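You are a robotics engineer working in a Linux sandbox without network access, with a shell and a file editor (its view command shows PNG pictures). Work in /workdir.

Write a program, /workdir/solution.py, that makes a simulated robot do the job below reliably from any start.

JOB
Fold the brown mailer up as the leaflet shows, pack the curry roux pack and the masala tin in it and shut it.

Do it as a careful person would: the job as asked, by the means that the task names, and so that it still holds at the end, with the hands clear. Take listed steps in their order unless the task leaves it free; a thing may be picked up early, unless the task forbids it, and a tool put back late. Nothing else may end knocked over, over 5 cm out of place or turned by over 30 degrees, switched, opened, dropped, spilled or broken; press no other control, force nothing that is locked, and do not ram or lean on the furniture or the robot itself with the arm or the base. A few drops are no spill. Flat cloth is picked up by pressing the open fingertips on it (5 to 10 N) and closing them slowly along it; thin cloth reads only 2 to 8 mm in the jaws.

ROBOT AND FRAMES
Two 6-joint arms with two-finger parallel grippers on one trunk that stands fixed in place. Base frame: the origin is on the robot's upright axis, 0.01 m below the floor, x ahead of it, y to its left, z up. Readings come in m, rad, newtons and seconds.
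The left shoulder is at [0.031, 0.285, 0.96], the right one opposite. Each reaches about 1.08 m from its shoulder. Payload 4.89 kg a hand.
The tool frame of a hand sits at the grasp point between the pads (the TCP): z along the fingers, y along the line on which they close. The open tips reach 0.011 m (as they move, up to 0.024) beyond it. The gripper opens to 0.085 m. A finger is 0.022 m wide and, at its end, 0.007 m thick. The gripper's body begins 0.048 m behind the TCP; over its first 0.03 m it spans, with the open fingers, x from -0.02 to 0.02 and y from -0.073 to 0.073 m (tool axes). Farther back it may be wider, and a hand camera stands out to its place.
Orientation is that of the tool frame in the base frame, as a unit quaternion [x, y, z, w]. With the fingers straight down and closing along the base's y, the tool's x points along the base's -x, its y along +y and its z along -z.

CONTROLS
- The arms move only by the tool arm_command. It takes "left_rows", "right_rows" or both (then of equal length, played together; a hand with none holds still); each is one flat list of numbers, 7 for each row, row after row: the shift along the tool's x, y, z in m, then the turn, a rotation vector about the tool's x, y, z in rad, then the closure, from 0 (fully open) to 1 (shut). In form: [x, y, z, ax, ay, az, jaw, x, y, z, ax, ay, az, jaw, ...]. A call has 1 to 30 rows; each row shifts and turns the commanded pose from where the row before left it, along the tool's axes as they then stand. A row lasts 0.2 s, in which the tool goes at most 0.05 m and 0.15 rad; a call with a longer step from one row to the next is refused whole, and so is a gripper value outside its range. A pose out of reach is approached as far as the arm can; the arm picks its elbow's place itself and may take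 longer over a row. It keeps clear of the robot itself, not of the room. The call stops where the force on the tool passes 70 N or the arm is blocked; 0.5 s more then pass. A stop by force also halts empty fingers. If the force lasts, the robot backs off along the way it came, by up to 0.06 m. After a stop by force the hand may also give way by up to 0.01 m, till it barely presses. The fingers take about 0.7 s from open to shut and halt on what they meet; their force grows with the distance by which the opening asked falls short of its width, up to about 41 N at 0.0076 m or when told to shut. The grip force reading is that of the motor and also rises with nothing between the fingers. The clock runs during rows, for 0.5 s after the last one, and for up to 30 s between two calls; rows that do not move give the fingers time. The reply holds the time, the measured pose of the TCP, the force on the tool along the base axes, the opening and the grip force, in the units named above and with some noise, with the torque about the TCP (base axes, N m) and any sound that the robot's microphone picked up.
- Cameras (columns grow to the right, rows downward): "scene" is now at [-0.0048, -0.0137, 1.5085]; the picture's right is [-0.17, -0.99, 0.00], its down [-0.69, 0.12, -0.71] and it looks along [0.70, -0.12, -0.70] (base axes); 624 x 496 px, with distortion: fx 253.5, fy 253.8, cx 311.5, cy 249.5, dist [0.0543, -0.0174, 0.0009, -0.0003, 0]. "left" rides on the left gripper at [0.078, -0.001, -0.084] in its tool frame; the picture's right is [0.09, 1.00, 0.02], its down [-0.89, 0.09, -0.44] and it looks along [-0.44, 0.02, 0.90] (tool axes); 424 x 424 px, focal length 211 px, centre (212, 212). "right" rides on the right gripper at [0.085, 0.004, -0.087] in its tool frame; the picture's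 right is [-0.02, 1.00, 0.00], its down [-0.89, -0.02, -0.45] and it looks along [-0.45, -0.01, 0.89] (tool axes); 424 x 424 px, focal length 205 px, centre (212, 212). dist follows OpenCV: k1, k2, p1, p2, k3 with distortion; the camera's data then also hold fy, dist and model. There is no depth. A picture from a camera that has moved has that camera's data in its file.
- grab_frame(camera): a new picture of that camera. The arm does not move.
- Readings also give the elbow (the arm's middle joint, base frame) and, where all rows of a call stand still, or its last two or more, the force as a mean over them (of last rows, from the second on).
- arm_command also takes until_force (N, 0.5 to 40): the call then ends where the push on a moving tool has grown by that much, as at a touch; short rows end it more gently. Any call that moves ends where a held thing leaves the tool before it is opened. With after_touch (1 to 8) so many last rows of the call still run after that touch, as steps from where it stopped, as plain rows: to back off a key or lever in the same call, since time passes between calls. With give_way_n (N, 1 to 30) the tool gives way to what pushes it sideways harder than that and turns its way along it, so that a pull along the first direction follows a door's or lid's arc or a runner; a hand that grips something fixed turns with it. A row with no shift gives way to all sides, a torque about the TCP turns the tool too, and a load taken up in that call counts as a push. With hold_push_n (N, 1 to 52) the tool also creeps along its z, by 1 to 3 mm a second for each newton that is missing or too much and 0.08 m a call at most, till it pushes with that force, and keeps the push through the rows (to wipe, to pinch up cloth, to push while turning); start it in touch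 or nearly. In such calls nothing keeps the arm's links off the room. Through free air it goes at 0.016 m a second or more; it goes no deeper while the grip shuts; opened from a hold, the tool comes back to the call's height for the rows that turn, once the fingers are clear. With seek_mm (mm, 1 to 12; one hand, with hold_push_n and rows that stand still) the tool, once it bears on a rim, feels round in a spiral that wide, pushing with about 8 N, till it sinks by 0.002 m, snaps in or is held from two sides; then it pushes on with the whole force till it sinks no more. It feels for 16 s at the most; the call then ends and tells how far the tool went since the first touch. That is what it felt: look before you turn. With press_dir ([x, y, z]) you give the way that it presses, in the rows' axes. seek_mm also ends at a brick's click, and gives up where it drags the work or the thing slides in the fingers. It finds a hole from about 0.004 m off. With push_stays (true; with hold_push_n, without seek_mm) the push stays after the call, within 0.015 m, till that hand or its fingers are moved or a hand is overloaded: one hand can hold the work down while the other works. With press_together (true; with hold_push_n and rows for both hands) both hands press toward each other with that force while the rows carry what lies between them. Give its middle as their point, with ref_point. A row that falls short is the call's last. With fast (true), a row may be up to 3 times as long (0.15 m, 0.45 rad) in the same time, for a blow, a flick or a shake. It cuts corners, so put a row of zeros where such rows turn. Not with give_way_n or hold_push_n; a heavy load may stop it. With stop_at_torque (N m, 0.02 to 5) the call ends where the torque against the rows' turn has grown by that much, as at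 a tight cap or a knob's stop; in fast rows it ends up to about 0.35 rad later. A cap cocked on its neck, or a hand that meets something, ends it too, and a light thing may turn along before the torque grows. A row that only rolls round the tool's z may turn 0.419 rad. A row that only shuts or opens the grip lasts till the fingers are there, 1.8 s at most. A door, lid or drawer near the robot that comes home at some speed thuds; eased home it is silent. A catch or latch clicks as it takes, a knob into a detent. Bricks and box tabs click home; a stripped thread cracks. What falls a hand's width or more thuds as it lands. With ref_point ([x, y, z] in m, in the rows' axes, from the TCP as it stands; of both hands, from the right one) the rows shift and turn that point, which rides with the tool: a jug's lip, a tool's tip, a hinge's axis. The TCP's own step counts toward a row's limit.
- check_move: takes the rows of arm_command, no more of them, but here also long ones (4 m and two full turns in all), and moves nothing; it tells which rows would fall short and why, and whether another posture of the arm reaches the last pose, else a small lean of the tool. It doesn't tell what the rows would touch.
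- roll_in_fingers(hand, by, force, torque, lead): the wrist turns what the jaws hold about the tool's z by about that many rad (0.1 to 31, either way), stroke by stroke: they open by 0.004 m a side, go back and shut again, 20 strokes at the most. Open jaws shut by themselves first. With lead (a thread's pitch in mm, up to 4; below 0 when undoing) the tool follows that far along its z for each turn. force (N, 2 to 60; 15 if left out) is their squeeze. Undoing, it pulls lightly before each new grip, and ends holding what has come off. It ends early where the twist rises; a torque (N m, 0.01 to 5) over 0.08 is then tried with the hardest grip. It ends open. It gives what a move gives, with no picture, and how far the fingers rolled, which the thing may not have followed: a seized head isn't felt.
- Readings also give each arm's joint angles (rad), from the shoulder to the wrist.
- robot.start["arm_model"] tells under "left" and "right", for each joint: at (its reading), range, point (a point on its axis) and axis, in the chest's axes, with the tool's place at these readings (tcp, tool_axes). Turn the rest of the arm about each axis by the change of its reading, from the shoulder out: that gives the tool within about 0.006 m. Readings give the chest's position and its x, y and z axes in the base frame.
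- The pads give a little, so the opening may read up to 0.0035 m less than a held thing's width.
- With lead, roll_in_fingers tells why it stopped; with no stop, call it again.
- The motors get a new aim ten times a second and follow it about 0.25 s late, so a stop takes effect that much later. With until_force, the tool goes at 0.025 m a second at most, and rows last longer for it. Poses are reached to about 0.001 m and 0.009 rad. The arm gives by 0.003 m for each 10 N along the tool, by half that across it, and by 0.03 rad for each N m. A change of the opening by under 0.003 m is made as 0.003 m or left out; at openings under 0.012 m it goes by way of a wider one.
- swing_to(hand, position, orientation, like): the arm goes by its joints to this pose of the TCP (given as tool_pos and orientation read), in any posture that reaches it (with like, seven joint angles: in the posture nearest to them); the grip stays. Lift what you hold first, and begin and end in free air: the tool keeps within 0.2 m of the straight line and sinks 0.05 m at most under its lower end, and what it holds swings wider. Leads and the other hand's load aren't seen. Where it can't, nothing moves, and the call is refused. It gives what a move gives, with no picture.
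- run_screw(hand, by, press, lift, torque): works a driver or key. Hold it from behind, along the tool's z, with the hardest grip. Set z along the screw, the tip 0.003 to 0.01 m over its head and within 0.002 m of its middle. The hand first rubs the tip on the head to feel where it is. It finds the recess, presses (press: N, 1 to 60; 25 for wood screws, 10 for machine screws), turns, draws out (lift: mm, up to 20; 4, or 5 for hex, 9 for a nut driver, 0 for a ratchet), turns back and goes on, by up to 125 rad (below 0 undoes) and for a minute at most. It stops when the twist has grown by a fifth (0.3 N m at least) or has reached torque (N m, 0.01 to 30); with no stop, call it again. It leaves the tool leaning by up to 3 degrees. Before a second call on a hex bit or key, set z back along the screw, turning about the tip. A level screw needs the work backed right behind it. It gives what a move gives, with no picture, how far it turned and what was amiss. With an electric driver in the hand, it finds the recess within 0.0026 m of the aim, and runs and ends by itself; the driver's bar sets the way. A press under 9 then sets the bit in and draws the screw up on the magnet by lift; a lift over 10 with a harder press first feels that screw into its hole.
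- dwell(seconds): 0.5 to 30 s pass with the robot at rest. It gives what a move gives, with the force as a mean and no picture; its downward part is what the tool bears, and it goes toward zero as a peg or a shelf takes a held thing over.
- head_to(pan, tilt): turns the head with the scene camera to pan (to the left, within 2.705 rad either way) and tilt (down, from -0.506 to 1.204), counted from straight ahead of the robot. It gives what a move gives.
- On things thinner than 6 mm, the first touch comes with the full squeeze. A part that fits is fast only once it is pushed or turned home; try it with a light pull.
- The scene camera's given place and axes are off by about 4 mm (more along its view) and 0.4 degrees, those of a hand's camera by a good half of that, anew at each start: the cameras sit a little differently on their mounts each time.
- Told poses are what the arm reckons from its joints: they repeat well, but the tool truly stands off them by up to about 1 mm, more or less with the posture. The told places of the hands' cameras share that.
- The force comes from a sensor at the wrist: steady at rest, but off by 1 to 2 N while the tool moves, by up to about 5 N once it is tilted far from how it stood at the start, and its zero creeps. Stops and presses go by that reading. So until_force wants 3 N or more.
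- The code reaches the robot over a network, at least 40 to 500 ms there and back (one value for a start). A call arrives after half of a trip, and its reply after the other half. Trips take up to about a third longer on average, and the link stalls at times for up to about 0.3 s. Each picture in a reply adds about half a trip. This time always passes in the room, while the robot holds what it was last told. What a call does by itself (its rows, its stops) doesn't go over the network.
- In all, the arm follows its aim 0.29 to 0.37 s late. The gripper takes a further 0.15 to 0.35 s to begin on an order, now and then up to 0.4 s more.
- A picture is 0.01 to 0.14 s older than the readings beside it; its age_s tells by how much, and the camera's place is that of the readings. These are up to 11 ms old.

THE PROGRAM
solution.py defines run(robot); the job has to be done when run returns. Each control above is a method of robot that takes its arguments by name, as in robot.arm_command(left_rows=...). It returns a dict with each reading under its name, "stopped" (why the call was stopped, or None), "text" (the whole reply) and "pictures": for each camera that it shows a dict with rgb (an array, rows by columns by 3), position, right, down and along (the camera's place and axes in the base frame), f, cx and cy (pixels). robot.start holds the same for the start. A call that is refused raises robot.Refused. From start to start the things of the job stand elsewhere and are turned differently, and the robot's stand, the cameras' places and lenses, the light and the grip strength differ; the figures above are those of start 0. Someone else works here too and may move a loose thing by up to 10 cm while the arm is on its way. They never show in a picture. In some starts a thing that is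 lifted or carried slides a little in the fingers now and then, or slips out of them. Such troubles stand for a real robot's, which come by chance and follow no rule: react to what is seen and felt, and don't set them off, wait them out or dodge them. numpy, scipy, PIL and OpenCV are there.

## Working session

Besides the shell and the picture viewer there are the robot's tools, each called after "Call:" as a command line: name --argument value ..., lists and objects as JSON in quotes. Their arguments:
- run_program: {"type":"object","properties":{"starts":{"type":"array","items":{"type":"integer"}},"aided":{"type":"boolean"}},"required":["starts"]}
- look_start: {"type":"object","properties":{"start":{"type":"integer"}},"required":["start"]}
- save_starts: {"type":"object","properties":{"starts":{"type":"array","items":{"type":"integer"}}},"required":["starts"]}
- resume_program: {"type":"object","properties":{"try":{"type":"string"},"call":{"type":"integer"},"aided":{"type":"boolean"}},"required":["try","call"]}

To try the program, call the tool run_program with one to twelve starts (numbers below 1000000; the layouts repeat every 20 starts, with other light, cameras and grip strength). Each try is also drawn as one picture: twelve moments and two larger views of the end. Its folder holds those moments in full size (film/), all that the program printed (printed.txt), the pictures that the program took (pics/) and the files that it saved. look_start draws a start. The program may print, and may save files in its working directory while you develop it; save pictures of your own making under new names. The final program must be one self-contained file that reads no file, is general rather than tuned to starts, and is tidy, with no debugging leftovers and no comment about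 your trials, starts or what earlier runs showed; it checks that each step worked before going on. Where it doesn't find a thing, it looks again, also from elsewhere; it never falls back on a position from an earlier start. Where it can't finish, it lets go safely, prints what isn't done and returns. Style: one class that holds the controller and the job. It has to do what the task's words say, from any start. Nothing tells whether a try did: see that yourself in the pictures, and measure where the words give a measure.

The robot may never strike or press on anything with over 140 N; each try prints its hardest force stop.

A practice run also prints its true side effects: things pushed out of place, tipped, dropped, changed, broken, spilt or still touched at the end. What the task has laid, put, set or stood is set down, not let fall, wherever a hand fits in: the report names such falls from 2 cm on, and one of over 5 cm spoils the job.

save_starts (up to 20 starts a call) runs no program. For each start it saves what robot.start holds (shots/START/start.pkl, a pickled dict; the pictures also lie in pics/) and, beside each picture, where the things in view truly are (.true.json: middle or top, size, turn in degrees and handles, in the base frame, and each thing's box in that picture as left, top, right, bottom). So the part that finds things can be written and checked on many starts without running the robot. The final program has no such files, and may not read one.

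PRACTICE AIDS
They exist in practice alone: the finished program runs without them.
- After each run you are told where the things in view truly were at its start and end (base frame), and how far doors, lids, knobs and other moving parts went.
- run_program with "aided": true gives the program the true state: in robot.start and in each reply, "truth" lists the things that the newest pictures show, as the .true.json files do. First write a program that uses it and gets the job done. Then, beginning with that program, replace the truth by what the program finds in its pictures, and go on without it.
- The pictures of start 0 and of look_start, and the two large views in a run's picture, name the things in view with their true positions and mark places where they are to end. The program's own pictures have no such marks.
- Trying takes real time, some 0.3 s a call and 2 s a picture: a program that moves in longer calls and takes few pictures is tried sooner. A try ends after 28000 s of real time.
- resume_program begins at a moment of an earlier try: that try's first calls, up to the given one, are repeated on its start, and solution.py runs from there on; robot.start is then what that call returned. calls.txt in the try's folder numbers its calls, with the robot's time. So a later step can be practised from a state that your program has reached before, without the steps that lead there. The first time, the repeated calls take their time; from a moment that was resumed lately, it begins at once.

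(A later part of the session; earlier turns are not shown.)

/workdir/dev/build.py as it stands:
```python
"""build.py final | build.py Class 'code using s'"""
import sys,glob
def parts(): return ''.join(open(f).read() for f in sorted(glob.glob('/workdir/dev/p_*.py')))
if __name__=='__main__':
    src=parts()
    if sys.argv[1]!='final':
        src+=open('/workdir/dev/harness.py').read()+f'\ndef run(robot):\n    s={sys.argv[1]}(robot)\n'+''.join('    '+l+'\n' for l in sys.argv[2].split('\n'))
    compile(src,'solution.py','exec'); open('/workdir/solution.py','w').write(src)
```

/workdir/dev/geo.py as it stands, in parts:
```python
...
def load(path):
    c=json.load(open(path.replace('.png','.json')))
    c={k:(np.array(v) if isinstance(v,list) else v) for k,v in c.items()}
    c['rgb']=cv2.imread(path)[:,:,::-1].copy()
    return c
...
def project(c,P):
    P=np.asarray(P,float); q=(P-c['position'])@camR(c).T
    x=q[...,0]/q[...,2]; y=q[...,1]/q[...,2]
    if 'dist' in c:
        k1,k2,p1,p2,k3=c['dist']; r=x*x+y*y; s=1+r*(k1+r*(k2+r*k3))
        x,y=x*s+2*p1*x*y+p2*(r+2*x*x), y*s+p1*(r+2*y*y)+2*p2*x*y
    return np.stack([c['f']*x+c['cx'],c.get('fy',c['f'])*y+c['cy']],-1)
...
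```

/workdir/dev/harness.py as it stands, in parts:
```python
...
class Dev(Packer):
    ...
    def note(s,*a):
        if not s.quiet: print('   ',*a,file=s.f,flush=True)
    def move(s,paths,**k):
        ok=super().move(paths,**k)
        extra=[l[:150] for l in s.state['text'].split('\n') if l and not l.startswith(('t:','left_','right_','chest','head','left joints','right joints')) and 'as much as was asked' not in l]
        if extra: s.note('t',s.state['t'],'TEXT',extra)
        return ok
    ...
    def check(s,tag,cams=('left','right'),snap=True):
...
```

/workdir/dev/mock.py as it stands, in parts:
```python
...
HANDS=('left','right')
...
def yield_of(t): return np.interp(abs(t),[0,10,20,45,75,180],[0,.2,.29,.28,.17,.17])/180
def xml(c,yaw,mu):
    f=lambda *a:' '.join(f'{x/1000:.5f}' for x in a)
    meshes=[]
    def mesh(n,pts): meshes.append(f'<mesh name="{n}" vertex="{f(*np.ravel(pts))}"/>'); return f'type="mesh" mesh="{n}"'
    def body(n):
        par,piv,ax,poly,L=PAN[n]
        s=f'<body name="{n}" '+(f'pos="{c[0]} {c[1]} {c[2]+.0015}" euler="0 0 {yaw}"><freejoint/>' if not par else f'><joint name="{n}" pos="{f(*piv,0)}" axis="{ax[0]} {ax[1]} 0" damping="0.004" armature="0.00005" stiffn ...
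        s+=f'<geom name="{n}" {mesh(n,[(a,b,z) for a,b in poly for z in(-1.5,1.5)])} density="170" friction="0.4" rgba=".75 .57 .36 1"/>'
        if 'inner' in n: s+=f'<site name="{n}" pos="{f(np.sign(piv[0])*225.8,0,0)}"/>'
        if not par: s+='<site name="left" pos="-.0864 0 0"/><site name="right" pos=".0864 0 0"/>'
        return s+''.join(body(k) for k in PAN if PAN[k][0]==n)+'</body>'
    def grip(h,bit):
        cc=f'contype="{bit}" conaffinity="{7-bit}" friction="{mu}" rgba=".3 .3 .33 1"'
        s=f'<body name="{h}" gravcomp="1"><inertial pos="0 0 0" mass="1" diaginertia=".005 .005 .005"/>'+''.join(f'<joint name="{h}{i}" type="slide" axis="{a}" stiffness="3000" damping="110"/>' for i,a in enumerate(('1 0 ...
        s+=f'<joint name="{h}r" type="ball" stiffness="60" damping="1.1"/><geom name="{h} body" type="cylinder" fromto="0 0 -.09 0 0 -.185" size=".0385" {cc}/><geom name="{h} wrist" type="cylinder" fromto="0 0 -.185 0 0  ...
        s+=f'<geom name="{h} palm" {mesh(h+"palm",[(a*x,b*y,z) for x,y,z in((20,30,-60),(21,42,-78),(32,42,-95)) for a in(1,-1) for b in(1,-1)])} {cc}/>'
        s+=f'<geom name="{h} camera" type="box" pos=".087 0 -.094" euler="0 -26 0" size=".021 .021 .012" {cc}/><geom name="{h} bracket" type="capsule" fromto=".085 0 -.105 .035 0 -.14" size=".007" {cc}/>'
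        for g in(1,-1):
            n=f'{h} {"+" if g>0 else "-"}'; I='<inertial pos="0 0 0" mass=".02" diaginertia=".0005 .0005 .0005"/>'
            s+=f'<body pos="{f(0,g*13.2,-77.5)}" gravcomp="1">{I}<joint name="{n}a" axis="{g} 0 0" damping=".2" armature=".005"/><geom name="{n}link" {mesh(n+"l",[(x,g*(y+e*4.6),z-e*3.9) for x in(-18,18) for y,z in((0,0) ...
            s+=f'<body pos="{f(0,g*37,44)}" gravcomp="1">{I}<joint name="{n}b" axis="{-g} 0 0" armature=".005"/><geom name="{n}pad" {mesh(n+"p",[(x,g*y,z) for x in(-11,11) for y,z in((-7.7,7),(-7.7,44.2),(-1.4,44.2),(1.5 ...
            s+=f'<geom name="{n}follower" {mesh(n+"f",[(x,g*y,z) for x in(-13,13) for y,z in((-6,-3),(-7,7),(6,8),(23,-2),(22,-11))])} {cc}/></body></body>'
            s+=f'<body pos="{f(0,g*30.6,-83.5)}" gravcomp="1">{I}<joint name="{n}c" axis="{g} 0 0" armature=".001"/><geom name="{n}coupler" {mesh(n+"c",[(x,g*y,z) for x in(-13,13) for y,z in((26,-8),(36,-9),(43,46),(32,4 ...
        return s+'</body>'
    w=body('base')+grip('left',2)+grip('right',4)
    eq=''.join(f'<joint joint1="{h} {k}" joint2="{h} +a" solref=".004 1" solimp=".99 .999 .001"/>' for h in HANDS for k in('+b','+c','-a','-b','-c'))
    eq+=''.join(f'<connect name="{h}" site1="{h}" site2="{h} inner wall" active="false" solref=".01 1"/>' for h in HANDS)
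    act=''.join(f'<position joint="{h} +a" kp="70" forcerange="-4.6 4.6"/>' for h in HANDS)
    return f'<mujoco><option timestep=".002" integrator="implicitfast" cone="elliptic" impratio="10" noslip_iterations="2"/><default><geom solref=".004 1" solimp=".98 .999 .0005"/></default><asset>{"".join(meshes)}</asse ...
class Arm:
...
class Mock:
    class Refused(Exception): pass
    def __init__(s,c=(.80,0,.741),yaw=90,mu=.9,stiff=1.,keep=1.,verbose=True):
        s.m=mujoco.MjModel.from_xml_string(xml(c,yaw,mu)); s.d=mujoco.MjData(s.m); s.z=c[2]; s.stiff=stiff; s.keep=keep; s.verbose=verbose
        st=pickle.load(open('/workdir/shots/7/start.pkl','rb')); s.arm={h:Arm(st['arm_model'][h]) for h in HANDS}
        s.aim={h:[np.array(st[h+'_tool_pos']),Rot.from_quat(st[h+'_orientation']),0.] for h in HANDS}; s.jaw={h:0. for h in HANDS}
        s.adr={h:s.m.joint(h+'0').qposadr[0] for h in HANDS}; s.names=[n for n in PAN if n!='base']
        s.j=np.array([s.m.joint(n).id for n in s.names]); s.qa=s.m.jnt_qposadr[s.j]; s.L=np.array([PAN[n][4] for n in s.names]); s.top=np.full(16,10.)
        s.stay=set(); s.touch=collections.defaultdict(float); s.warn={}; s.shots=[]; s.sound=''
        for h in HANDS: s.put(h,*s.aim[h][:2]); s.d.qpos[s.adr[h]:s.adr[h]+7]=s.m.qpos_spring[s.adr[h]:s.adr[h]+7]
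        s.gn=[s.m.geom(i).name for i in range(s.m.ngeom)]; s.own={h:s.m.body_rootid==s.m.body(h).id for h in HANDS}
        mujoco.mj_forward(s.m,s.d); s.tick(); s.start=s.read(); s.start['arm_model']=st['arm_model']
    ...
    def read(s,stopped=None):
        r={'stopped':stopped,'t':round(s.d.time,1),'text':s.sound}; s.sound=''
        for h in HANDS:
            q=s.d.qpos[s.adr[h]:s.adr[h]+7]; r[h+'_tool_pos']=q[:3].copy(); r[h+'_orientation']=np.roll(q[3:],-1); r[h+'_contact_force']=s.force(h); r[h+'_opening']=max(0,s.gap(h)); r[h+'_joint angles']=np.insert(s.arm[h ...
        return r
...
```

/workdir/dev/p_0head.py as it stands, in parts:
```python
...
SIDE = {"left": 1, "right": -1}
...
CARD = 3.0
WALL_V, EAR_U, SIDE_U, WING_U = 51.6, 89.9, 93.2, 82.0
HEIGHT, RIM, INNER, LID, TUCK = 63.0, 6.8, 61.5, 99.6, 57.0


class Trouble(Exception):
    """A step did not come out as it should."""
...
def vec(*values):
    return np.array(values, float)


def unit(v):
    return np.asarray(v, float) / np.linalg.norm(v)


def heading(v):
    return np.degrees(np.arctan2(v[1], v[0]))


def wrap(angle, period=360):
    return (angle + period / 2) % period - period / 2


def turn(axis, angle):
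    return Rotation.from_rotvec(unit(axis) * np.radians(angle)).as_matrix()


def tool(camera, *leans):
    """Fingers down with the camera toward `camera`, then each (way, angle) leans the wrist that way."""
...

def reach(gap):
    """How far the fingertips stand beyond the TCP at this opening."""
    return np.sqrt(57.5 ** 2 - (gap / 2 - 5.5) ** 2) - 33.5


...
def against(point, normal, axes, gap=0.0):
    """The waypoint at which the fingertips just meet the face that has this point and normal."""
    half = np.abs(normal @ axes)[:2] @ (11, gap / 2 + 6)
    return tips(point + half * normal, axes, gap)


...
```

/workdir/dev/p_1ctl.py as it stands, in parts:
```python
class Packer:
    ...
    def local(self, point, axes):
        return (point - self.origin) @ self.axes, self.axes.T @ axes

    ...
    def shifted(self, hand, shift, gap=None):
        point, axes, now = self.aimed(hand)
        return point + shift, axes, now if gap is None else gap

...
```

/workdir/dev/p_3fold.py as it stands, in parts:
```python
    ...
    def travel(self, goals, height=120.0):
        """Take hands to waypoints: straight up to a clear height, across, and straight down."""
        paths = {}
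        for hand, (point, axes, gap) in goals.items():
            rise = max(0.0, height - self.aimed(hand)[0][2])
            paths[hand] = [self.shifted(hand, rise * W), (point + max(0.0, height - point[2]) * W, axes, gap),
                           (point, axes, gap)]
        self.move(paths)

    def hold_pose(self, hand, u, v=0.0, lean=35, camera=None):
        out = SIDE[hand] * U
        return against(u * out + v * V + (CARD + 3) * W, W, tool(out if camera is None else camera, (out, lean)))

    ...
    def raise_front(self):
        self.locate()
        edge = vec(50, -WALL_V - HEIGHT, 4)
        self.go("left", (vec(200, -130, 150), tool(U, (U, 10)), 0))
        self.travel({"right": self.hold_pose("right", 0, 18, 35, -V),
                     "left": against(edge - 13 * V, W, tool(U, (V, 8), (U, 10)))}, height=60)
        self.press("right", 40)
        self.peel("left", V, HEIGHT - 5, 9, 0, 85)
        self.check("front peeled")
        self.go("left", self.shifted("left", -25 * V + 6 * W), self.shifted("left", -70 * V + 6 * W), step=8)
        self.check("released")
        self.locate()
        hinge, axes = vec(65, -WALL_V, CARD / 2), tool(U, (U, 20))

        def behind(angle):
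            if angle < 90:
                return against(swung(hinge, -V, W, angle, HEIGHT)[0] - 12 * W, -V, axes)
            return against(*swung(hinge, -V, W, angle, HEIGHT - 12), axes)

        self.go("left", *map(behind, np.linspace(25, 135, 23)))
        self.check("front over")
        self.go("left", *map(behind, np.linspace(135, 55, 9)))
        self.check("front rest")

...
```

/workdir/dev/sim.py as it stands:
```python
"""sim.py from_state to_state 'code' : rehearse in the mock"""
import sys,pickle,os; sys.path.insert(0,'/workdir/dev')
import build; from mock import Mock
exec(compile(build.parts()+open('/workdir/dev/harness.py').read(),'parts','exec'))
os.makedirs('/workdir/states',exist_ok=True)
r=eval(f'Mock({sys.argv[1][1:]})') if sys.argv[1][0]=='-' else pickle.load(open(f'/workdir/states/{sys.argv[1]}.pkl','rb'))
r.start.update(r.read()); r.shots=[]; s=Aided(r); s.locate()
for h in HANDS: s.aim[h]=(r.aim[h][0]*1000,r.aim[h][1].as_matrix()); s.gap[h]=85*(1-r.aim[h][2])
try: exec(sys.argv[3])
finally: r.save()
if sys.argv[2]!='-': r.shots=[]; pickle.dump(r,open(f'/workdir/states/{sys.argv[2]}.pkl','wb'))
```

View /workdir/start0/pics/000_scene.png

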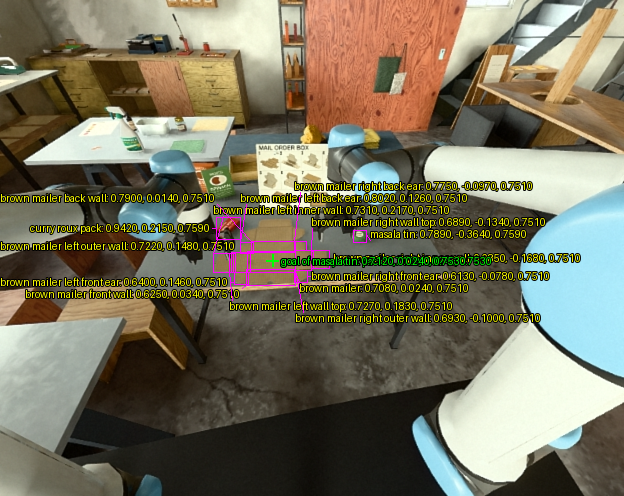

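```bash
cd /workdir && cat solution.py && ls runs/007_start7 runs/007_start7/* | head -60 && cat runs/007_start7/printed.txt | head -60; cat dev/geo.py dev/mont.py dev/v.sh
```

```text
import numpy as np, cv2
from scipy.spatial.transform import Rotation as Rot
np.set_printoptions(precision=1, suppress=True, linewidth=200)
HANDS=('left','right')
def unit(v):
    v=np.asarray(v,float); return v/np.linalg.norm(v)
def rot(axis,deg): return Rot.from_rotvec(unit(axis)*np.radians(deg)).as_matrix()
U,V,W=np.eye(3)
def tool(cam,lean_to=0,lean=0):
    """fingers down, camera side at azimuth cam (deg), then the wrist leaned toward azimuth lean_to"""
    x=rot(W,cam)@U; R=np.c_[x,np.cross(-W,x),-W]
    return rot(rot(W,lean_to)@V,lean)@R
def sin(d): return np.sin(np.radians(d))
def cos(d): return np.cos(np.radians(d))
SHORT={'front wall':'F','back wall':'B','left front ear':'lfe','right front ear':'rfe','left back ear':'lbe','right back ear':'rbe','left outer wall':'LO','left wall top':'LT','left inner wall':'LI','right outer wall':'RO','right wall top':'RT','right inner wall':'RI','lid':'lid','left lid wing':'lw','right lid wing':'rw','tuck flap':'tuck'}
class B:
    def __init__(s,robot):
        s.r=robot; s.last=robot.start
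        if 'left_tool_pos' not in s.last: s.last=robot.dwell(seconds=0.5)
        s.O=np.zeros(3); s.A=np.eye(3)
        s.gap={h:min(85,s.last[h+'_opening']*1000) for h in HANDS}
        s.aim={}
        for h in HANDS: s.sync(h)
        s.f=open('log.txt','w')
    def log(s,*a): print(*a,file=s.f,flush=True)
    def sync(s,h):
        s.aim[h]=(np.array(s.last[h+'_tool_pos'])*1000,Rot.from_quat(s.last[h+'_orientation']).as_matrix())
    def at(s,h): return (np.array(s.last[h+'_tool_pos'])*1000-s.O)@s.A
    def cmd(s,h): return (s.aim[h][0]-s.O)@s.A, s.A.T@s.aim[h][1]
    def force(s,h): return np.array(s.last[h+'_contact_force'])@s.A
    def move(s,left=None,right=None,step=40,turn=8,**kw):
        paths={h:(p if isinstance(p,list) else [p]) for h,p in(('left',left),('right',right)) if p is not None}
        cur={h:(*s.cmd(h),s.gap[h]) for h in paths}; rows={h:[] for h in paths}; seq={h:[] for h in paths}
        for k in range(max(map(len,paths.values()))):
            nxt={}; n=1
            for h,path in paths.items():
                w=list(path[min(k,len(path)-1)])+[None,None]
                nxt[h]=tuple(c if x is None else np.asarray(x,float) for x,c in zip(w,cur[h]))
                n=max(n,np.ceil(np.linalg.norm(nxt[h][0]-cur[h][0])/step-1e-6),np.ceil(np.degrees(Rot.from_matrix(cur[h][1].T@nxt[h][1]).magnitude())/turn-1e-6))
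            n=int(n)
            for h in paths:
                (p0,R0,g0),(p1,R1,g1)=cur[h],nxt[h]; rv=Rot.from_matrix(R0.T@R1).as_rotvec()
                for i in range(n):
                    Ri=R0@Rot.from_rotvec(rv*i/n).as_matrix(); g=g0+(g1-g0)*(i+1)/n
                    rows[h].append([*(Ri.T@(p1-p0)/n/1000),*(rv/n),float(np.clip(1-g/85,0,1))])
                    seq[h].append((p0+(p1-p0)*(i+1)/n,R0@Rot.from_rotvec(rv*(i+1)/n).as_matrix(),g))
            cur=nxt
        N=len(rows[h])
        for i in range(0,N,30):
            s.last=s.r.arm_command(**{h+'_rows':[float(x) for r in rows[h][i:i+30] for x in r] for h in paths},**kw)
            for h in paths:
                p,R,g=seq[h][min(i+30,N)-1]; s.aim[h]=(s.O+s.A@p,s.A@R); s.gap[h]=g
                if s.last['stopped'] or 'hold_push_n' in kw or 'give_way_n' in kw: s.sync(h)
            if s.last['stopped']:
                s.log('  stopped:',s.last['stopped']); return False
        return True
    def go(s,h,*w,**kw): return s.move(**{h:w},**kw)
    def show(s,tag,*hs):
        s.log(tag,'t',s.last['t'],*[f"{h[0]} at {s.at(h)} err {s.at(h)-s.cmd(h)[0]} F {s.force(h)} gap {s.last[h+'_opening']*1000:.1f}" for h in hs or HANDS])
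    def truth(s,*cams,tag=''):
        T={}
        for c in cams or('scene',):
            for t in s.r.grab_frame(camera=c)['truth']: T[t['name'].replace('brown mailer ','')]=t
        m=T.get('brown mailer')
        s.log(tag,'TRUE',*([(np.array(m['centre'])*1000-s.O)@s.A,'yaw',round(m['yaw']-np.degrees(np.arctan2(s.A[1,0],s.A[0,0])),1),'tilt',m['tilt']] if m else []),' '.join(f"{v}={T[k]['now']:.0f}" for k,v in SHORT.items() if k in T))
        return T
    def true_frame(s,T):
        P={'brown mailer':(0,0),'front wall':(0,-51.6),'back wall':(0,51.6),'left outer wall':(-93.2,0),'right outer wall':(93.2,0)}
        for n,sg in(('left',-1),('right',1)):
            if n+' outer wall' in T and abs(T[n+' outer wall']['now'])<2: P[n+' wall top']=(156.2*sg,0); P[n+' inner wall']=(163*sg,0)
        a=np.array([complex(*P[k]) for k in P if k in T]); b=np.array([complex(*T[k].get('pivot',T[k]['centre'])[:2])*1000 for k in P if k in T])
        z=np.sum((b-b.mean())*np.conj(a-a.mean())); z/=abs(z); c=b.mean()-z*a.mean()
        s.O=np.array([c.real,c.imag,s.O[2] or T['brown mailer']['foot_top_z'][0]*1000]); s.A=rot(W,np.degrees(np.angle(z)))
        s.log('frame',s.O,np.degrees(np.angle(z)))
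def run(robot):
    b=B(robot); b.true_frame(b.truth('left','right'))
    RL=tool(90,180,35)
    b.go('left',b.at('left')+W*80)
    b.go('left',[-10,35,100],RL)
    b.go('left',[-10,35,31])
    b.move(left=[(None,)]*10,hold_push_n=30,push_stays=True,press_dir=list(RL.T@-W)); b.show('press','left')
    b.true_frame(b.truth('right'))
    def rep(a):
        F=b.force('right'); b.log('a',a,b.at('right')+off,F,'rad %.1f tan %.1f'%(-F[1]*cos(a)+F[2]*sin(a),-F[1]*sin(a)-F[2]*cos(a)))
    RR=rot(V,15)@tool(0,-90,30); off=RR@np.array([0,-7,23.6])
    P=lambda a:np.array([60,-51.6-45*cos(a)-3.5*sin(a),1.5+45*sin(a)-3.5*cos(a)])-off
    b.go('right',P(45),RR)
    for top in (90,105,120,135,150):
        for a0 in range(45,top,15):
            b.move(right=[(P(a),) for a in [*np.linspace(a0,a0+15,4)[1:],a0+15,a0+15]]); rep(a0+15)
        b.truth('right'); F=b.force('right')
        b.move(right=[(P(a),) for a in np.linspace(top,45,12)])
        b.truth('right')
        if np.linalg.norm(F)>15: break
runs/007_start7/calls.txt
runs/007_start7/film.png
runs/007_start7/log.txt
runs/007_start7/printed.txt
runs/007_start7/solution.py

runs/007_start7:
calls.txt
film
film.png
log.txt
pics
printed.txt
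solution.py

runs/007_start7/film:
00_0s.png
01_13s.png
02_31s.png
03_42s.png
04_61s.png
05_73s.png
06_108s.png
07_123s.png
08_154s.png
09_173s.png
10_207s.png
11_227s.png

runs/007_start7/pics:
085_left.json
085_left.png
086_right.json
086_right.png
092_right.json
092_right.png
097_right.json
097_right.png
100_right.json
100_right.png
105_right.json
105_right.png
108_right.json
108_right.png
114_right.json
114_right.png
117_right.json
117_right.png
125_right.json
125_right.png
127_right.json
127_right.png
136_right.json
136_right.png
138_right.json
138_right.png
import numpy as np, cv2, json, pickle
def load(path):
    c=json.load(open(path.replace('.png','.json')))
    c={k:(np.array(v) if isinstance(v,list) else v) for k,v in c.items()}
    c['rgb']=cv2.imread(path)[:,:,::-1].copy()
    return c
def camR(c): 
    return np.array([c['right'],c['down'],c['along']])
def project(c,P):
    P=np.asarray(P,float); q=(P-c['position'])@camR(c).T
    x=q[...,0]/q[...,2]; y=q[...,1]/q[...,2]
    if 'dist' in c:
        k1,k2,p1,p2,k3=c['dist']; r=x*x+y*y; s=1+r*(k1+r*(k2+r*k3))
        x,y=x*s+2*p1*x*y+p2*(r+2*x*x), y*s+p1*(r+2*y*y)+2*p2*x*y
    return np.stack([c['f']*x+c['cx'],c.get('fy',c['f'])*y+c['cy']],-1)
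def ray(c,uv):
    uv=np.asarray(uv,float).reshape(-1,1,2)
    K=np.array([[c['f'],0,c['cx']],[0,c.get('fy',c['f']),c['cy']],[0,0,1]])
    n=cv2.undistortPoints(uv,K,np.array(c.get('dist',np.zeros(5)),float)).reshape(-1,2)
    return np.c_[n,np.ones(len(n))]@camR(c)
def onplane(c,uv,z):
    d=ray(c,uv); return c['position']+d*((z-c['position'][2])/d[:,2])[:,None]
import sys,glob
from PIL import Image, ImageDraw
def mont(files,out,cols=3,size=None,rot=False):
    ims=[Image.open(f).convert('RGB') for f in files]
    if rot: ims=[i.rotate(180) for i in ims]
    if size: ims=[i.resize((size,int(size*i.height/i.width)),Image.LANCZOS) for i in ims]
    w=max(i.width for i in ims);h=max(i.height for i in ims)
    W=Image.new('RGB',(cols*w,((len(ims)-1)//cols+1)*h))
    for k,(i,f) in enumerate(zip(ims,files)):
        ImageDraw.Draw(i).text((3,3),f.split('/')[-1],fill=(255,255,0)); W.paste(i,((k%cols)*w,(k//cols)*h))
    W.save(out)
if __name__=='__main__':
    mont(sys.argv[4:],'pics/a.png',int(sys.argv[1]),int(sys.argv[2]) or None,int(sys.argv[3]))
#!/bin/bash
# v.sh [cols size] picture numbers... (of the last run)
D=${RUN:-$(ls -d /workdir/runs/* | tail -1)}
python3 - "$D" "$@" <<'PY'
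import sys,glob
from PIL import Image, ImageDraw
D=sys.argv[1]; cols=int(sys.argv[2]); size=int(sys.argv[3])
fs=sorted(f for f in glob.glob(D+'/pics/*.png') if '/000_' not in f)
sel=[]
for a in sys.argv[4:]:
    if ':' in a: sel+=eval(f'fs[{a}]')
    elif '_' in a: sel+=[f for f in fs if '/'+a in f]
    else: sel.append(fs[int(a)])
W=Image.new('RGB',(cols*size,((len(sel)-1)//cols+1)*size))
for k,f in enumerate(sel):
    i=Image.open(f).convert('RGB')
    i=i.crop((190,140,410,360)) if 'scene' in f else i.rotate(180)
    i=i.resize((size,size),Image.LANCZOS); ImageDraw.Draw(i).text((3,3),f.split('/')[-1],fill=(255,255,0)); W.paste(i,((k%cols)*size,(k//cols)*size))
W.save('/workdir/pics/a.png')
PY
```

```bash
cd /workdir && cat > dev/ls.py <<'E'
import json,glob,numpy as np
for s in range(20):
    T={}
    for f in glob.glob(f'shots/{s}/pics/*.true.json'):
        d=json.load(open(f)); d=d if isinstance(d,list) else d.get('things',d)
        for t in d: T[t['name']]=t
    m=T['brown mailer']
    o=' | '.join(f"{k[:12]} {np.round(t.get('centre',t.get('top'))[:2],2)}" for k,t in T.items() if not k.startswith('brown'))
    print(s,np.round(m['centre'],3),m['yaw'],o)
E
python3 dev/ls.py; python3 -c "
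import json;d=json.load(open('shots/0/pics/000_scene.true.json'));print(json.dumps(d)[:2500])"
```

```text
0 [0.708 0.024 0.751] -97.0 curry roux p [0.94 0.22] | masala tin [ 0.79 -0.36]
1 [0.792 0.099 0.747] -114.0 curry roux p [1.05 0.37] | masala tin [ 0.86 -0.26]
2 [0.755 0.059 0.748] -122.0 curry roux p [1.  0.5] | masala tin [ 0.99 -0.17]
3 [ 0.831 -0.018  0.744] 121.0 curry roux p [0.9  0.22] | masala tin [ 0.93 -0.35] | lid [0.33 0.88] | onion jar [0.33 0.88]
4 [0.739 0.112 0.737] -76.0 curry roux p [0.92 0.38] | masala tin [ 0.95 -0.2 ]
5 [ 0.882 -0.16   0.737] 99.0 curry roux p [0.96 0.2 ] | masala tin [ 0.91 -0.43]
6 [ 0.781 -0.068  0.736] 97.0 curry roux p [1.02 0.33] | masala tin [ 0.88 -0.34]
7 [0.753 0.076 0.742] -86.0 curry roux p [0.98 0.39] | masala tin [ 0.91 -0.11]
8 [0.828 0.026 0.748] 61.0 curry roux p [0.79 0.4 ] | masala tin [ 0.98 -0.15]
9 [0.706 0.019 0.732] -89.0 curry roux p [0.93 0.27] | masala tin [ 0.86 -0.23]
10 [0.75  0.082 0.748] -139.0 curry roux p [1.01 0.27] | masala tin [ 0.76 -0.27]
11 [ 0.799 -0.044  0.732] 35.0 curry roux p [0.87 0.48] | masala tin [ 1.03 -0.27]
12 [ 0.75  -0.112  0.75 ] -112.0 curry roux p [0.94 0.18] | masala tin [ 0.98 -0.37]
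13 [ 0.807 -0.195  0.744] -162.0 curry roux p [0.85 0.13] | masala tin [ 0.82 -0.58]
14 [ 0.845 -0.208  0.737] 147.0 curry roux p [0.97 0.06] | masala tin [ 0.83 -0.57]
15 [ 0.788 -0.212  0.737] -125.0 curry roux p [0.9  0.08] | masala tin [ 0.83 -0.45]
16 [ 0.758 -0.045  0.738] -72.0 curry roux p [0.96 0.32] | masala tin [ 0.87 -0.3 ]
17 [0.859 0.063 0.749] 86.0 curry roux p [1.03 0.41] | masala tin [ 0.95 -0.32] | onion jar [0.31 0.95]
18 [0.708 0.088 0.74 ] -78.0 curry roux p [0.79 0.34] | masala tin [ 0.88 -0.15]
19 [ 0.771 -0.048  0.742] 149.0 curry roux p [0.94 0.22] | masala tin [ 0.74 -0.4 ]
{"time_s": 0.0, "things": [{"name": "brown mailer", "centre": [0.708, 0.024, 0.751], "size": [0.186, 0.103, 0.003], "yaw": -97.0, "tilt": 0, "foot_top_z": [0.75, 0.753], "box": [247, 251, 295, 272]}, {"name": "curry roux pack", "centre": [0.942, 0.215, 0.759], "size": [0.121, 0.057, 0.017], "yaw": -31.0, "tilt": 0, "foot_top_z": [0.75, 0.767], "box": [216, 217, 240, 239]}, {"name": "brown mailer inside", "top": [0.712, 0.024, 0.753], "size": [0.142, 0.076], "yaw": -97.0}, {"name": "masala tin", "centre": [0.789, -0.364, 0.759], "size": [0.058, 0.058, 0.018], "yaw": -104.0, "tilt": 0, "foot_top_z": [0.75, 0.768], "box": [353, 230, 366, 242]}, {"name": "brown mailer left front ear", "centre": [0.64, 0.146, 0.751], "handles": [[0.646, 0.162, 0.751]], "moves": "turns", "axis": [0.99, -0.12, 0.0], "pivot": [0.635, 0.124, 0.751], "now": -0.0, "shut_open": [90.0, 0.0], "box": [234, 272, 248, 284]}, {"name": "brown mailer front wall", "centre": [0.625, 0.034, 0.751], "moves": "turns", "axis": [0.12, 0.99, 0.0], "pivot": [0.656, 0.03, 0.751], "now": 0.0, "shut_open": [90.0, 0.0], "box": [246, 269, 295, 285]}, {"name": "brown mailer right front ear", "centre": [0.613, -0.078, 0.751], "handles":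 [[0.615, -0.095, 0.751]], "moves": "turns", "axis": [-0.99, 0.12, 0.0], "pivot": [0.614, -0.055, 0.751], "now": -0.0, "shut_open": [90.0, 0.0], "box": [294, 270, 307, 282]}, {"name": "brown mailer left outer wall", "centre": [0.722, 0.148, 0.751], "moves": "turns", "axis": [0.99, -0.12, 0.0], "pivot": [0.719, 0.117, 0.751], "now": -0.0, "shut_open": [90.0, 0.0], "box": [231, 252, 250, 272]}, {"name": "brown mailer left wall top", "centre": [0.727, 0.183, 0.751], "moves": "turns", "axis": [0.99, -0.12, 0.0], "pivot": [0.726, 0.179, 0.751], "now": -0.0, "shut_open": [90.0, 0.0], "box": [229, 253, 235, 272]}, {"name": "brown mailer right inner wall", "centre": [0.685, -0.168, 0.751], "handles": [[0.682, -0.191, 0.751]], "moves": "turns", "axis": [-0.99, 0.12, 0.0], "pivot": [0.688, -0.138, 0.751], "now": -0.0, "shut_open": [90.0, 0.0], "box": [311, 250, 329, 268]}, {"name": "brown mailer left inner wall", "centre": [0.731, 0.217, 0.751], "handles": [[0.733, 0.24, 0.751]], "moves": "turns", "axis": [0.99, -0.12, 0.0], "pivot": [0.727, 0.186, 0.751], "now": -0.0, "shut_open": [90.0, 0.0], "box": [213, 253, 233, 272]}, {"name": "brown mailer right wall top", "centre": [0.689, -0.134, 0.751], "moves": "turns", "axis": [-0.99, 0.12, 0.0], "pivot": [0.689, -0.131, 0.751], "now": -0.0,
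```

```bash
cd /workdir && cat dev/g2.py && cat > dev/top.py <<'E'
import sys,json,numpy as np,cv2; sys.path.insert(0,'dev'); from geo import *
ims=[]
for s in map(int,sys.argv[1:]):
    c=load(f'shots/{s}/pics/000_scene.png'); T={t['name']:t for t in json.load(open(f'shots/{s}/pics/000_scene.true.json'))['things']}
    z=T['brown mailer']['foot_top_z'][0]
    X,Y=np.meshgrid(np.arange(1.3,.4,-.0025),np.arange(.8,-.8,-.0025),indexing='ij')
    uv=project(c,np.stack([X,Y,X*0+z],-1)).astype(np.float32)
    im=cv2.remap(c['rgb'],uv[...,0],uv[...,1],cv2.INTER_CUBIC)[:,:,::-1].copy()
    for x in np.arange(.5,1.3,.1):
        for y in np.arange(-.7,.8,.1): cv2.circle(im,(round((.8-y)/.0025),round((1.3-x)/.0025)),1,(0,255,255),-1)
        cv2.putText(im,'%.1f'%x,(2,round((1.3-x)/.0025)),0,.35,(0,255,255))
    cv2.putText(im,str(s),(40,14),0,.5,(0,255,255)); ims.append(im)
ims+=[0*im]*(len(ims)%2)
cv2.imwrite('pics/a.png',np.vstack([np.hstack(ims[k:k+2]) for k in range(0,len(ims),2)]))
E
python3 dev/top.py 6 17 5 7
```

```text
import sys; sys.path.insert(0,'dev')
from geo import *
ims=[]
for i in range(20):
    c=load(f'shots/{i}/pics/000_scene.png'); z=[t for t in json.load(open(f'shots/{i}/pics/000_scene.true.json'))['things'] if t['name']=='brown mailer'][0]['foot_top_z'][0]
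    Y,X=np.meshgrid(np.arange(0.8,-0.8,-0.005),np.arange(1.4,0.4,-0.005))
    uv=project(c,np.stack([X,Y,0*X+z],-1)).astype(np.float32)
    im=cv2.remap(c['rgb'],uv[...,0],uv[...,1],cv2.INTER_CUBIC)
    for x in (0.6,0.8,1.0,1.2):
        for y in (-0.4,0,0.4): cv2.drawMarker(im,(int((0.8-y)/0.005),int((1.4-x)/0.005)),(0,255,255),0,5)
    cv2.putText(im,str(i),(2,195),0,0.5,(255,255,0)); ims.append(im)
cv2.imwrite('pics/a.png',np.vstack([np.hstack(ims[k:k+5]) for k in range(0,20,5)])[:,:,::-1])
```

View /workdir/pics/a.png

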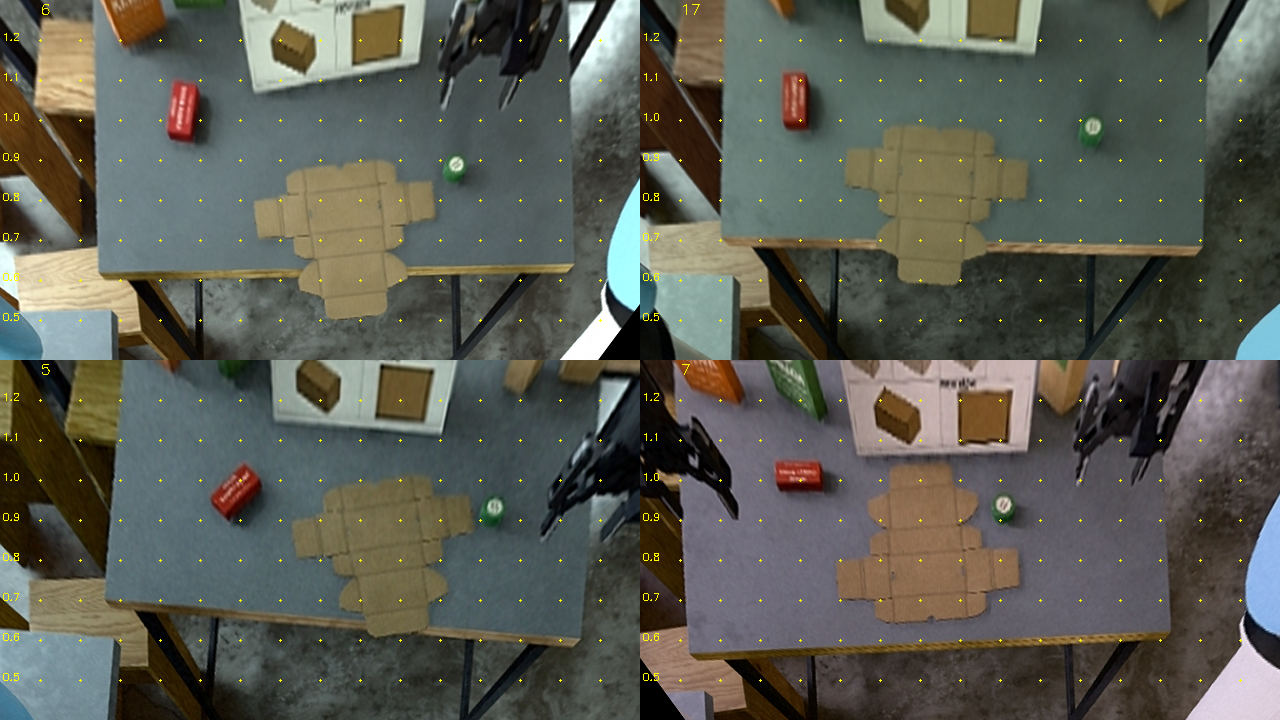

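```bash
cd /workdir && python3 - <<'E'
import re
s=open('dev/mock.py').read()
s=s.replace("def xml(c,yaw,mu):","def xml(c,yaw,mu,edge):").replace("{c[0]-.115+.35}","{edge+.35}").replace("verbose=True):\n        s.m=mujoco.MjModel.from_xml_string(xml(c,yaw,mu))","verbose=True,edge=None):\n        s.edge=edge or c[0]-.115; s.m=mujoco.MjModel.from_xml_string(xml(c,yaw,mu,s.edge))")
open('dev/mock.py','w').write(s)
s=open('dev/p_3fold.py').read()
s=s.replace('''    def hold_pose(''','''    def slide(self, middle, angle):
        """Drag the flat blank under two fingertips until its middle is here and it has turned by `angle`."""
        start = self.origin + self.axes @ MIDDLE

        def pin(hand, t, height):
            out = SIDE[hand] * V
            point = start + t * (middle - start) * (1, 1, 0) + turn(W, (t - 0.5) * angle) @ (70 * out)
            point[2] = self.origin[2] + CARD + height
            point, axes = self.local(point, tool(out, (out, 20), (-U, 12)))
            return against(point, W, axes)

        self.travel({hand: pin(hand, 0, 8) for hand in HANDS}, height=50)
        count = 2 + int(np.linalg.norm((middle - start)[:2]) / 15 + abs(angle) / 8)
        self.move({hand: [pin(hand, 0, 1), pin(hand, 0, -4)] + [pin(hand, t, -4) for t in np.linspace(0, 1, count)]
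                   + [pin(hand, 1, -4)] * 2 for hand in HANDS})
        self.check("slid")
        self.move({hand: [pin(hand, 1, 2), pin(hand, 1, 25)] for hand in HANDS})
        self.axes = turn(W, angle) @ self.axes
        self.origin = vec(*middle[:2], self.origin[2]) - self.axes @ MIDDLE
        self.check("let go", snap=False)

    def hold_pose(''',1)
s=s.replace('''"left": against(edge - 13 * V, W, tool(U, (V, 8), (U, 10)))}, height=60)''','''"left": against(edge - 13 * V, W, tool(U, (V, 8), (U, 10)))}, height=60)''')
s=s.replace('''            paths[hand] = [self.shifted(hand, rise * W), (point + max(0.0, height - point[2]) * W, axes, gap),
                           (point, axes, gap)]''','''            drop = max(0.0, height - point[2])
            paths[hand] = [self.shifted(hand, rise * W), (point + drop * W, axes, gap),
                           (point + min(drop, 10) * W, axes, gap), (point, axes, gap)]''')
open('dev/p_3fold.py','w').write(s)
s=open('dev/p_0head.py').read()
s=s.replace("99.6, 57.0\n","99.6, 57.0\nMIDDLE = 40 * V\n")
open('dev/p_0head.py','w').write(s)
E
time python3 dev/sim.py '-c=(.753,.076,.741),yaw=-86,edge=.60' a7 's.slide(vec(690,60,0),0); s.locate(); s.slide(vec(690,60,0),88); s.locate(); s.slide(vec(690,60,0),88);s.locate(); s.slide(vec(675,0,0),wrap(90-heading(s.axes[:,0]))); s.locate()'
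```

```text
[5.9] slid:  | [  10.7 -102.6    1.5] yaw -1 tilt 0 Fl [-0.4  4.1 12.1] Fr [-0.4  3.9 12.4] gaps 0.0 0.0
        l-pad|base:22 r+pad|base:22 {'arms': 231}
[6.5] let go:  | [-0.8  0.3  1.5] yaw -1 tilt 0 Fl [0. 0. 0.] Fr [0. 0. 0.] gaps 0.0 0.0
         {'arms': 231}
[11.4] slid:  | [32.3 10.7  1.5] yaw 58 tilt 0 Fl [-4.5  3.7 12.8] Fr [ 4.6 -3.6 12.3] gaps 0.0 0.0
        l-pad|Bwall:32 r+pad|base:29 {'arms': 215}
[12.1] let go:  | [-27.6   6.7   1.6] yaw -29 tilt 0 Fl [0. 0. 0.] Fr [0. 0. 0.] gaps 0.0 0.0
         {'arms': 215}
[17.1] slid:  | [30.7 14.   1.6] yaw 49 tilt 0 Fl [ 1.4  6.4 12.3] Fr [-1.6 -6.1 12.5] gaps 0.0 0.0
        l-pad|Bwall:16 l-pad|lid:24 r+pad|base:28 {'arms': 195}
[17.8] let go:  | [-27.5  15.8   1.6] yaw -38 tilt 0 Fl [0. 0. 0.] Fr [0. 0. 0.] gaps 0.0 0.0
         {'arms': 215}
[23.1] slid:  | [ -2.5 -36.    1.6] yaw 42 tilt 0 Fl [ 5.9  2.9 12.2] Fr [-4.7  0.3 12.5] gaps 0.0 0.1
        l-pad|Bwall:27 r+pad|base:20 {'arms': 201}
[23.7] let go:  | [-10.2   6.5   1.6] yaw -25 tilt 0 Fl [0. 0. 0.] Fr [0. 0. 0.] gaps 0.0 0.0
         {'arms': 222}
real	0m6.173s
user	0m6.121s
sys	0m0.114s
```

```bash
cd /workdir && python3 - <<'E'
s=open('dev/p_3fold.py').read()
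a=s.index('    def slide('); b=s.index('    def hold_pose(')
s=s[:a]+'''    def slide(self, middle, angle):
        """Drag the flat blank under two fingertips until its middle is here and it has turned by `angle`."""
        start = self.origin + self.axes @ MIDDLE
        shift = (middle - start) * (1, 1, 0)
        spots = np.array([(side * u, v, CARD) for side in (1, -1) for u, v in
                          ((200, 0), (130, 0), (65, 0), (0, 0), (65, -85), (65, 85), (0, 85), (60, 165), (45, 240))])
        tracks = np.stack([start + t * shift + (spots - MIDDLE) @ (turn(W, t * angle) @ self.axes).T
                           for t in np.linspace(0, 1, 3 + int(np.linalg.norm(shift) / 20 + abs(angle) / 6))], axis=1)
        usable = {hand: [track for track in tracks if self.inset(track).min() > 25
                         and stretch(hand, track).max() < REACH + 40] for hand in HANDS}
        pairs = [(a, b) for a in usable["left"] for b in usable["right"] if (a - b)[:, 1].min() > 100]
        if not pairs:
            raise Trouble("the blank lies out of reach")
        pair = dict(zip(HANDS, max(pairs, key=lambda two: np.linalg.norm(two[0][0] - two[1][0]))))

        def pin(hand, k, height):
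            out = SIDE[hand] * V
            point, axes = self.local(pair[hand][k] + height * W, tool(out, (out, 15), (-U, 15)))
            return against(point, W, axes)

        self.travel({hand: pin(hand, 0, 8) for hand in HANDS}, height=50)
        steps = [(0, 3), (0, 0), (0, -2)] + [(k, -4) for k in (*range(tracks.shape[1]), -1, -1)]
        self.move({hand: [pin(hand, *step) for step in steps] for hand in HANDS})
        self.check("slid")
        self.move({hand: [pin(hand, -1, 2), pin(hand, -1, 25)] for hand in HANDS})
        self.axes = turn(W, angle) @ self.axes
        self.origin = start + shift - self.axes @ MIDDLE
        self.check("let go", snap=False)

    def inset(self, points):
        """How far points of the base frame lie behind the table's near edge."""
        return (points - self.edge[0]) @ self.edge[1]

'''+s[b:]
open('dev/p_3fold.py','w').write(s)
s=open('dev/p_0head.py').read()
s=s.replace("MIDDLE = 40 * V\n","MIDDLE = 40 * V\nREACH = 920.0\n").replace('''def reach(gap)''','''def stretch(hand, points):
    """How far out, seen from above, points of the base frame are for this arm."""
    return np.hypot(points[..., 0] - 60, points[..., 1] - 420 * SIDE[hand])


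def reach(gap)''')
open('dev/p_0head.py','w').write(s)
s=open('dev/sim.py').read()
s=s.replace("s.locate()\n","s.locate(); s.edge=(1000*r.edge*U,U)\n",1)
open('dev/sim.py','w').write(s)
E
time python3 dev/sim.py '-c=(.753,.076,.741),yaw=-86,edge=.60' a7 's.slide(vec(690,60,0),0); s.locate()
for k in range(3): s.slide(vec(690,60,0),59); s.locate()
s.slide(vec(675,0,0),wrap(90-heading(s.axes[:,0]))); s.locate()' | grep -v "^ *{"
```

```text
[6.1] slid:  | [  10.9 -105.     1.6] yaw 0 tilt 0 Fl [-0.1  4.6 17.2] Fr [-2.5  3.2 11.8] gaps 0.0 0.0
        l-pad|linner:19 r+pad|rinner:18 {'arms': 469}
[6.7] let go:  | [-0.6 -1.8  1.5] yaw 0 tilt 0 Fl [0. 0. 0.] Fr [0. 0. 0.] gaps 0.0 0.0
[12.8] slid:  | [21.1 15.6  1.7] yaw 54 tilt 0 Fl [ 0.8  3.2 11.7] Fr [ 2.  -2.1 11.8] gaps 0.0 0.0
        l-pad|tuck flap:22 r+pad|rinner:22 {'arms': 395}
[13.5] let go:  | [-11.8   8.7   1.6] yaw -5 tilt 0 Fl [0. 0. 0.] Fr [0. 0. 0.] gaps 0.0 0.0
[19.1] slid:  | [30.6  9.2  1.6] yaw 53 tilt 0 Fl [ 1.9  3.  11.6] Fr [-0.3 -3.6 12. ] gaps 0.0 0.0
        l-pad|tuck flap:22 r+pad|Fwall:23 {'arms': 374}
[19.8] let go:  | [-8.4  9.5  1.6] yaw -6 tilt 0 Fl [0. 0. 0.] Fr [0. 0. 0.] gaps 0.0 0.0
[26.1] slid:  | [39.3 20.7  1.7] yaw 52 tilt 0 Fl [ 2.5 -2.  11.8] Fr [-3.3 -0.6 11. ] gaps 0.0 0.0
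        l-pad|rinner:21 r+pad|Fwall:22 {'arms': 294}
[26.7] let go:  | [8.6 5.5 1.6] yaw -7 tilt 0 Fl [0. 0. 0.] Fr [0. 0. 0.] gaps 0.0 0.0
[31.6] slid:  | [-58.5  -7.    1.7] yaw 15 tilt 0 Fl [ 1.8 -1.6 11.3] Fr [ 2.1  2.7 12. ] gaps 0.0 0.0
        l-pad|rinner:18 r+pad|linner:17 {'arms': 347}
[32.2] let go:  | [ 4.1 -0.3  1.6] yaw -1 tilt 0 Fl [0. 0. 0.] Fr [0. 0. 0.] gaps 0.0 0.0
real	0m6.778s
user	0m6.910s
sys	0m0.050s
```

```bash
cd /workdir && time python3 dev/sim.py a7 b7 's.raise_back(); s.raise_front()' | grep -v "^ *{"
```

```text
[42.3] back up: B=91 lid=10 lw=-9 tuck=5 | [ 0.2 -1.1  1.6] yaw 0 tilt 0 Fl [ 0.   3.  -0.8] Fr [-0.7 -2.2 19.6] gaps 0.0 0.0
        l+follower|tuck flap:12 l+pad|tuck flap:3 r+pad|base:21 rbody|llid wing:3 {'arms': 262, 'left LOW': 16}
[44.0] back rest: B=47 lid=1 lw=-0 tuck=-0 | [ 0.3 -1.   1.5] yaw 0 tilt 0 Fl [0. 0. 0.] Fr [-0.7 -1.4 20. ] gaps 0.0 0.0
        l+pad|tuck flap:3 r+pad|base:20 rbody|llid wing:3 {'arms': 262}
[52.3] back over: B=134 lbe=-1 lid=10 tuck=2 | [ 0.3 -1.1  1.6] yaw 0 tilt 0 Fl [0.1 0.6 0.9] Fr [ 0.1 -0.1 20.1] gaps 0.0 0.0
        l+pad|tuck flap:2 lBear|base:6 louter|lBear:3 r+pad|louter:11 r-pad|louter:11 rBear|base:6 router|rBear:3 {'arms': 296}
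[54.7] back rest: B=70 lbe=-0 lid=1 tuck=-0 | [ 0.3 -1.2  1.5] yaw 0 tilt 0 Fl [0. 0. 0.] Fr [ 0.1 -0.  19.7] gaps 0.0 0.0
        l+pad|tuck flap:1 lBear|base:5 louter|lBear:3 r+pad|louter:10 r-pad|louter:11 rBear|base:5 router|rBear:3 {'arms': 344}
    push 6 [  54.8 -113.4   26.1] [  2.2 -12.    0.2]
    peeled [ 0.  0. -0.]
[77.0] front peeled: F=14 | [-0.   1.3  1.5] yaw 2 tilt 0 Fl [0. 0. 0.] Fr [-2.7 -0.5 40. ] gaps 0.0 0.0
        l-pad|Fwall:15 l-pad|table:3 r+pad|base:85 r+pad|louter:10 r-pad|louter:11 {'arms': 184}
[79.2] released:  | [0.1 1.2 1.5] yaw 2 tilt 0 Fl [0. 0. 0.] Fr [-2.7 -0.9 40.6] gaps 0.0 0.0
        r+pad|base:58 {'arms': 187}
[84.3] front over:  | [ 0.2 -0.1  1.5] yaw 0 tilt 0 Fl [0. 0. 0.] Fr [-2.7 -0.8 40.7] gaps 0.0 0.0
        l-pad|Fwall:1 r+pad|base:85 {'arms': 203}
[86.3] front rest:  | [ 0.3 -0.1  1.3] yaw 1 tilt 0 Fl [0. 0. 0.] Fr [-3.1 -0.8 45.1] gaps 0.0 0.0
        r+pad|base:85 {'arms': 203}
real	0m8.177s
user	0m8.332s
sys	0m0.043s
```

View /workdir/pics/m.png

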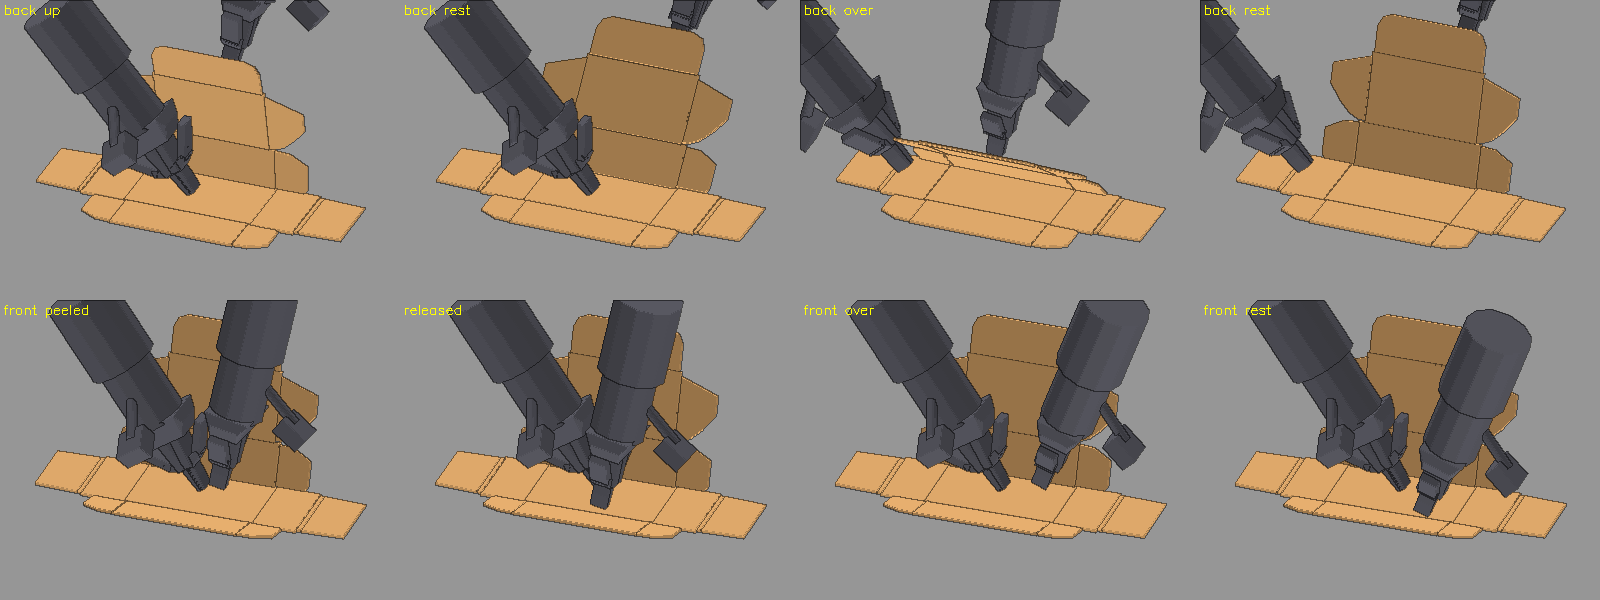

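```bash
cd /workdir && cat >> dev/harness.py <<'E'
    def setup(s):
        s.locate(); s.note('frame',s.origin,heading(s.axes[:,0]))
        E={753:((572,670),(622,-520)),781:((620,550),(640,-630)),859:((700,590),(680,-600)),882:((700,530),(605,-650))}
        a,b=[vec(*p,0) for p in E[min(E,key=lambda k:abs(k-s.origin[0]))]]; n=unit(np.cross(a-b,W)); s.edge=(a+(b-a)*a[1]/(a-b)[1],n)
        goal=heading(n)+90
        if abs(wrap(goal-heading(s.axes[:,0])))>25:
            s.slide(s.edge[0]+90*n+60*V,0); s.locate()
            while abs(e:=wrap(goal-heading(s.axes[:,0])))>25: s.slide(s.edge[0]+90*n+60*V,e/np.ceil(abs(e)/62)); s.locate()
        s.slide(s.edge[0]+75*n,wrap(goal-heading(s.axes[:,0]))); s.locate()
E
python3 dev/build.py Aided 's.setup(); s.raise_back(); s.raise_front()'
```

```text
(no output)
```

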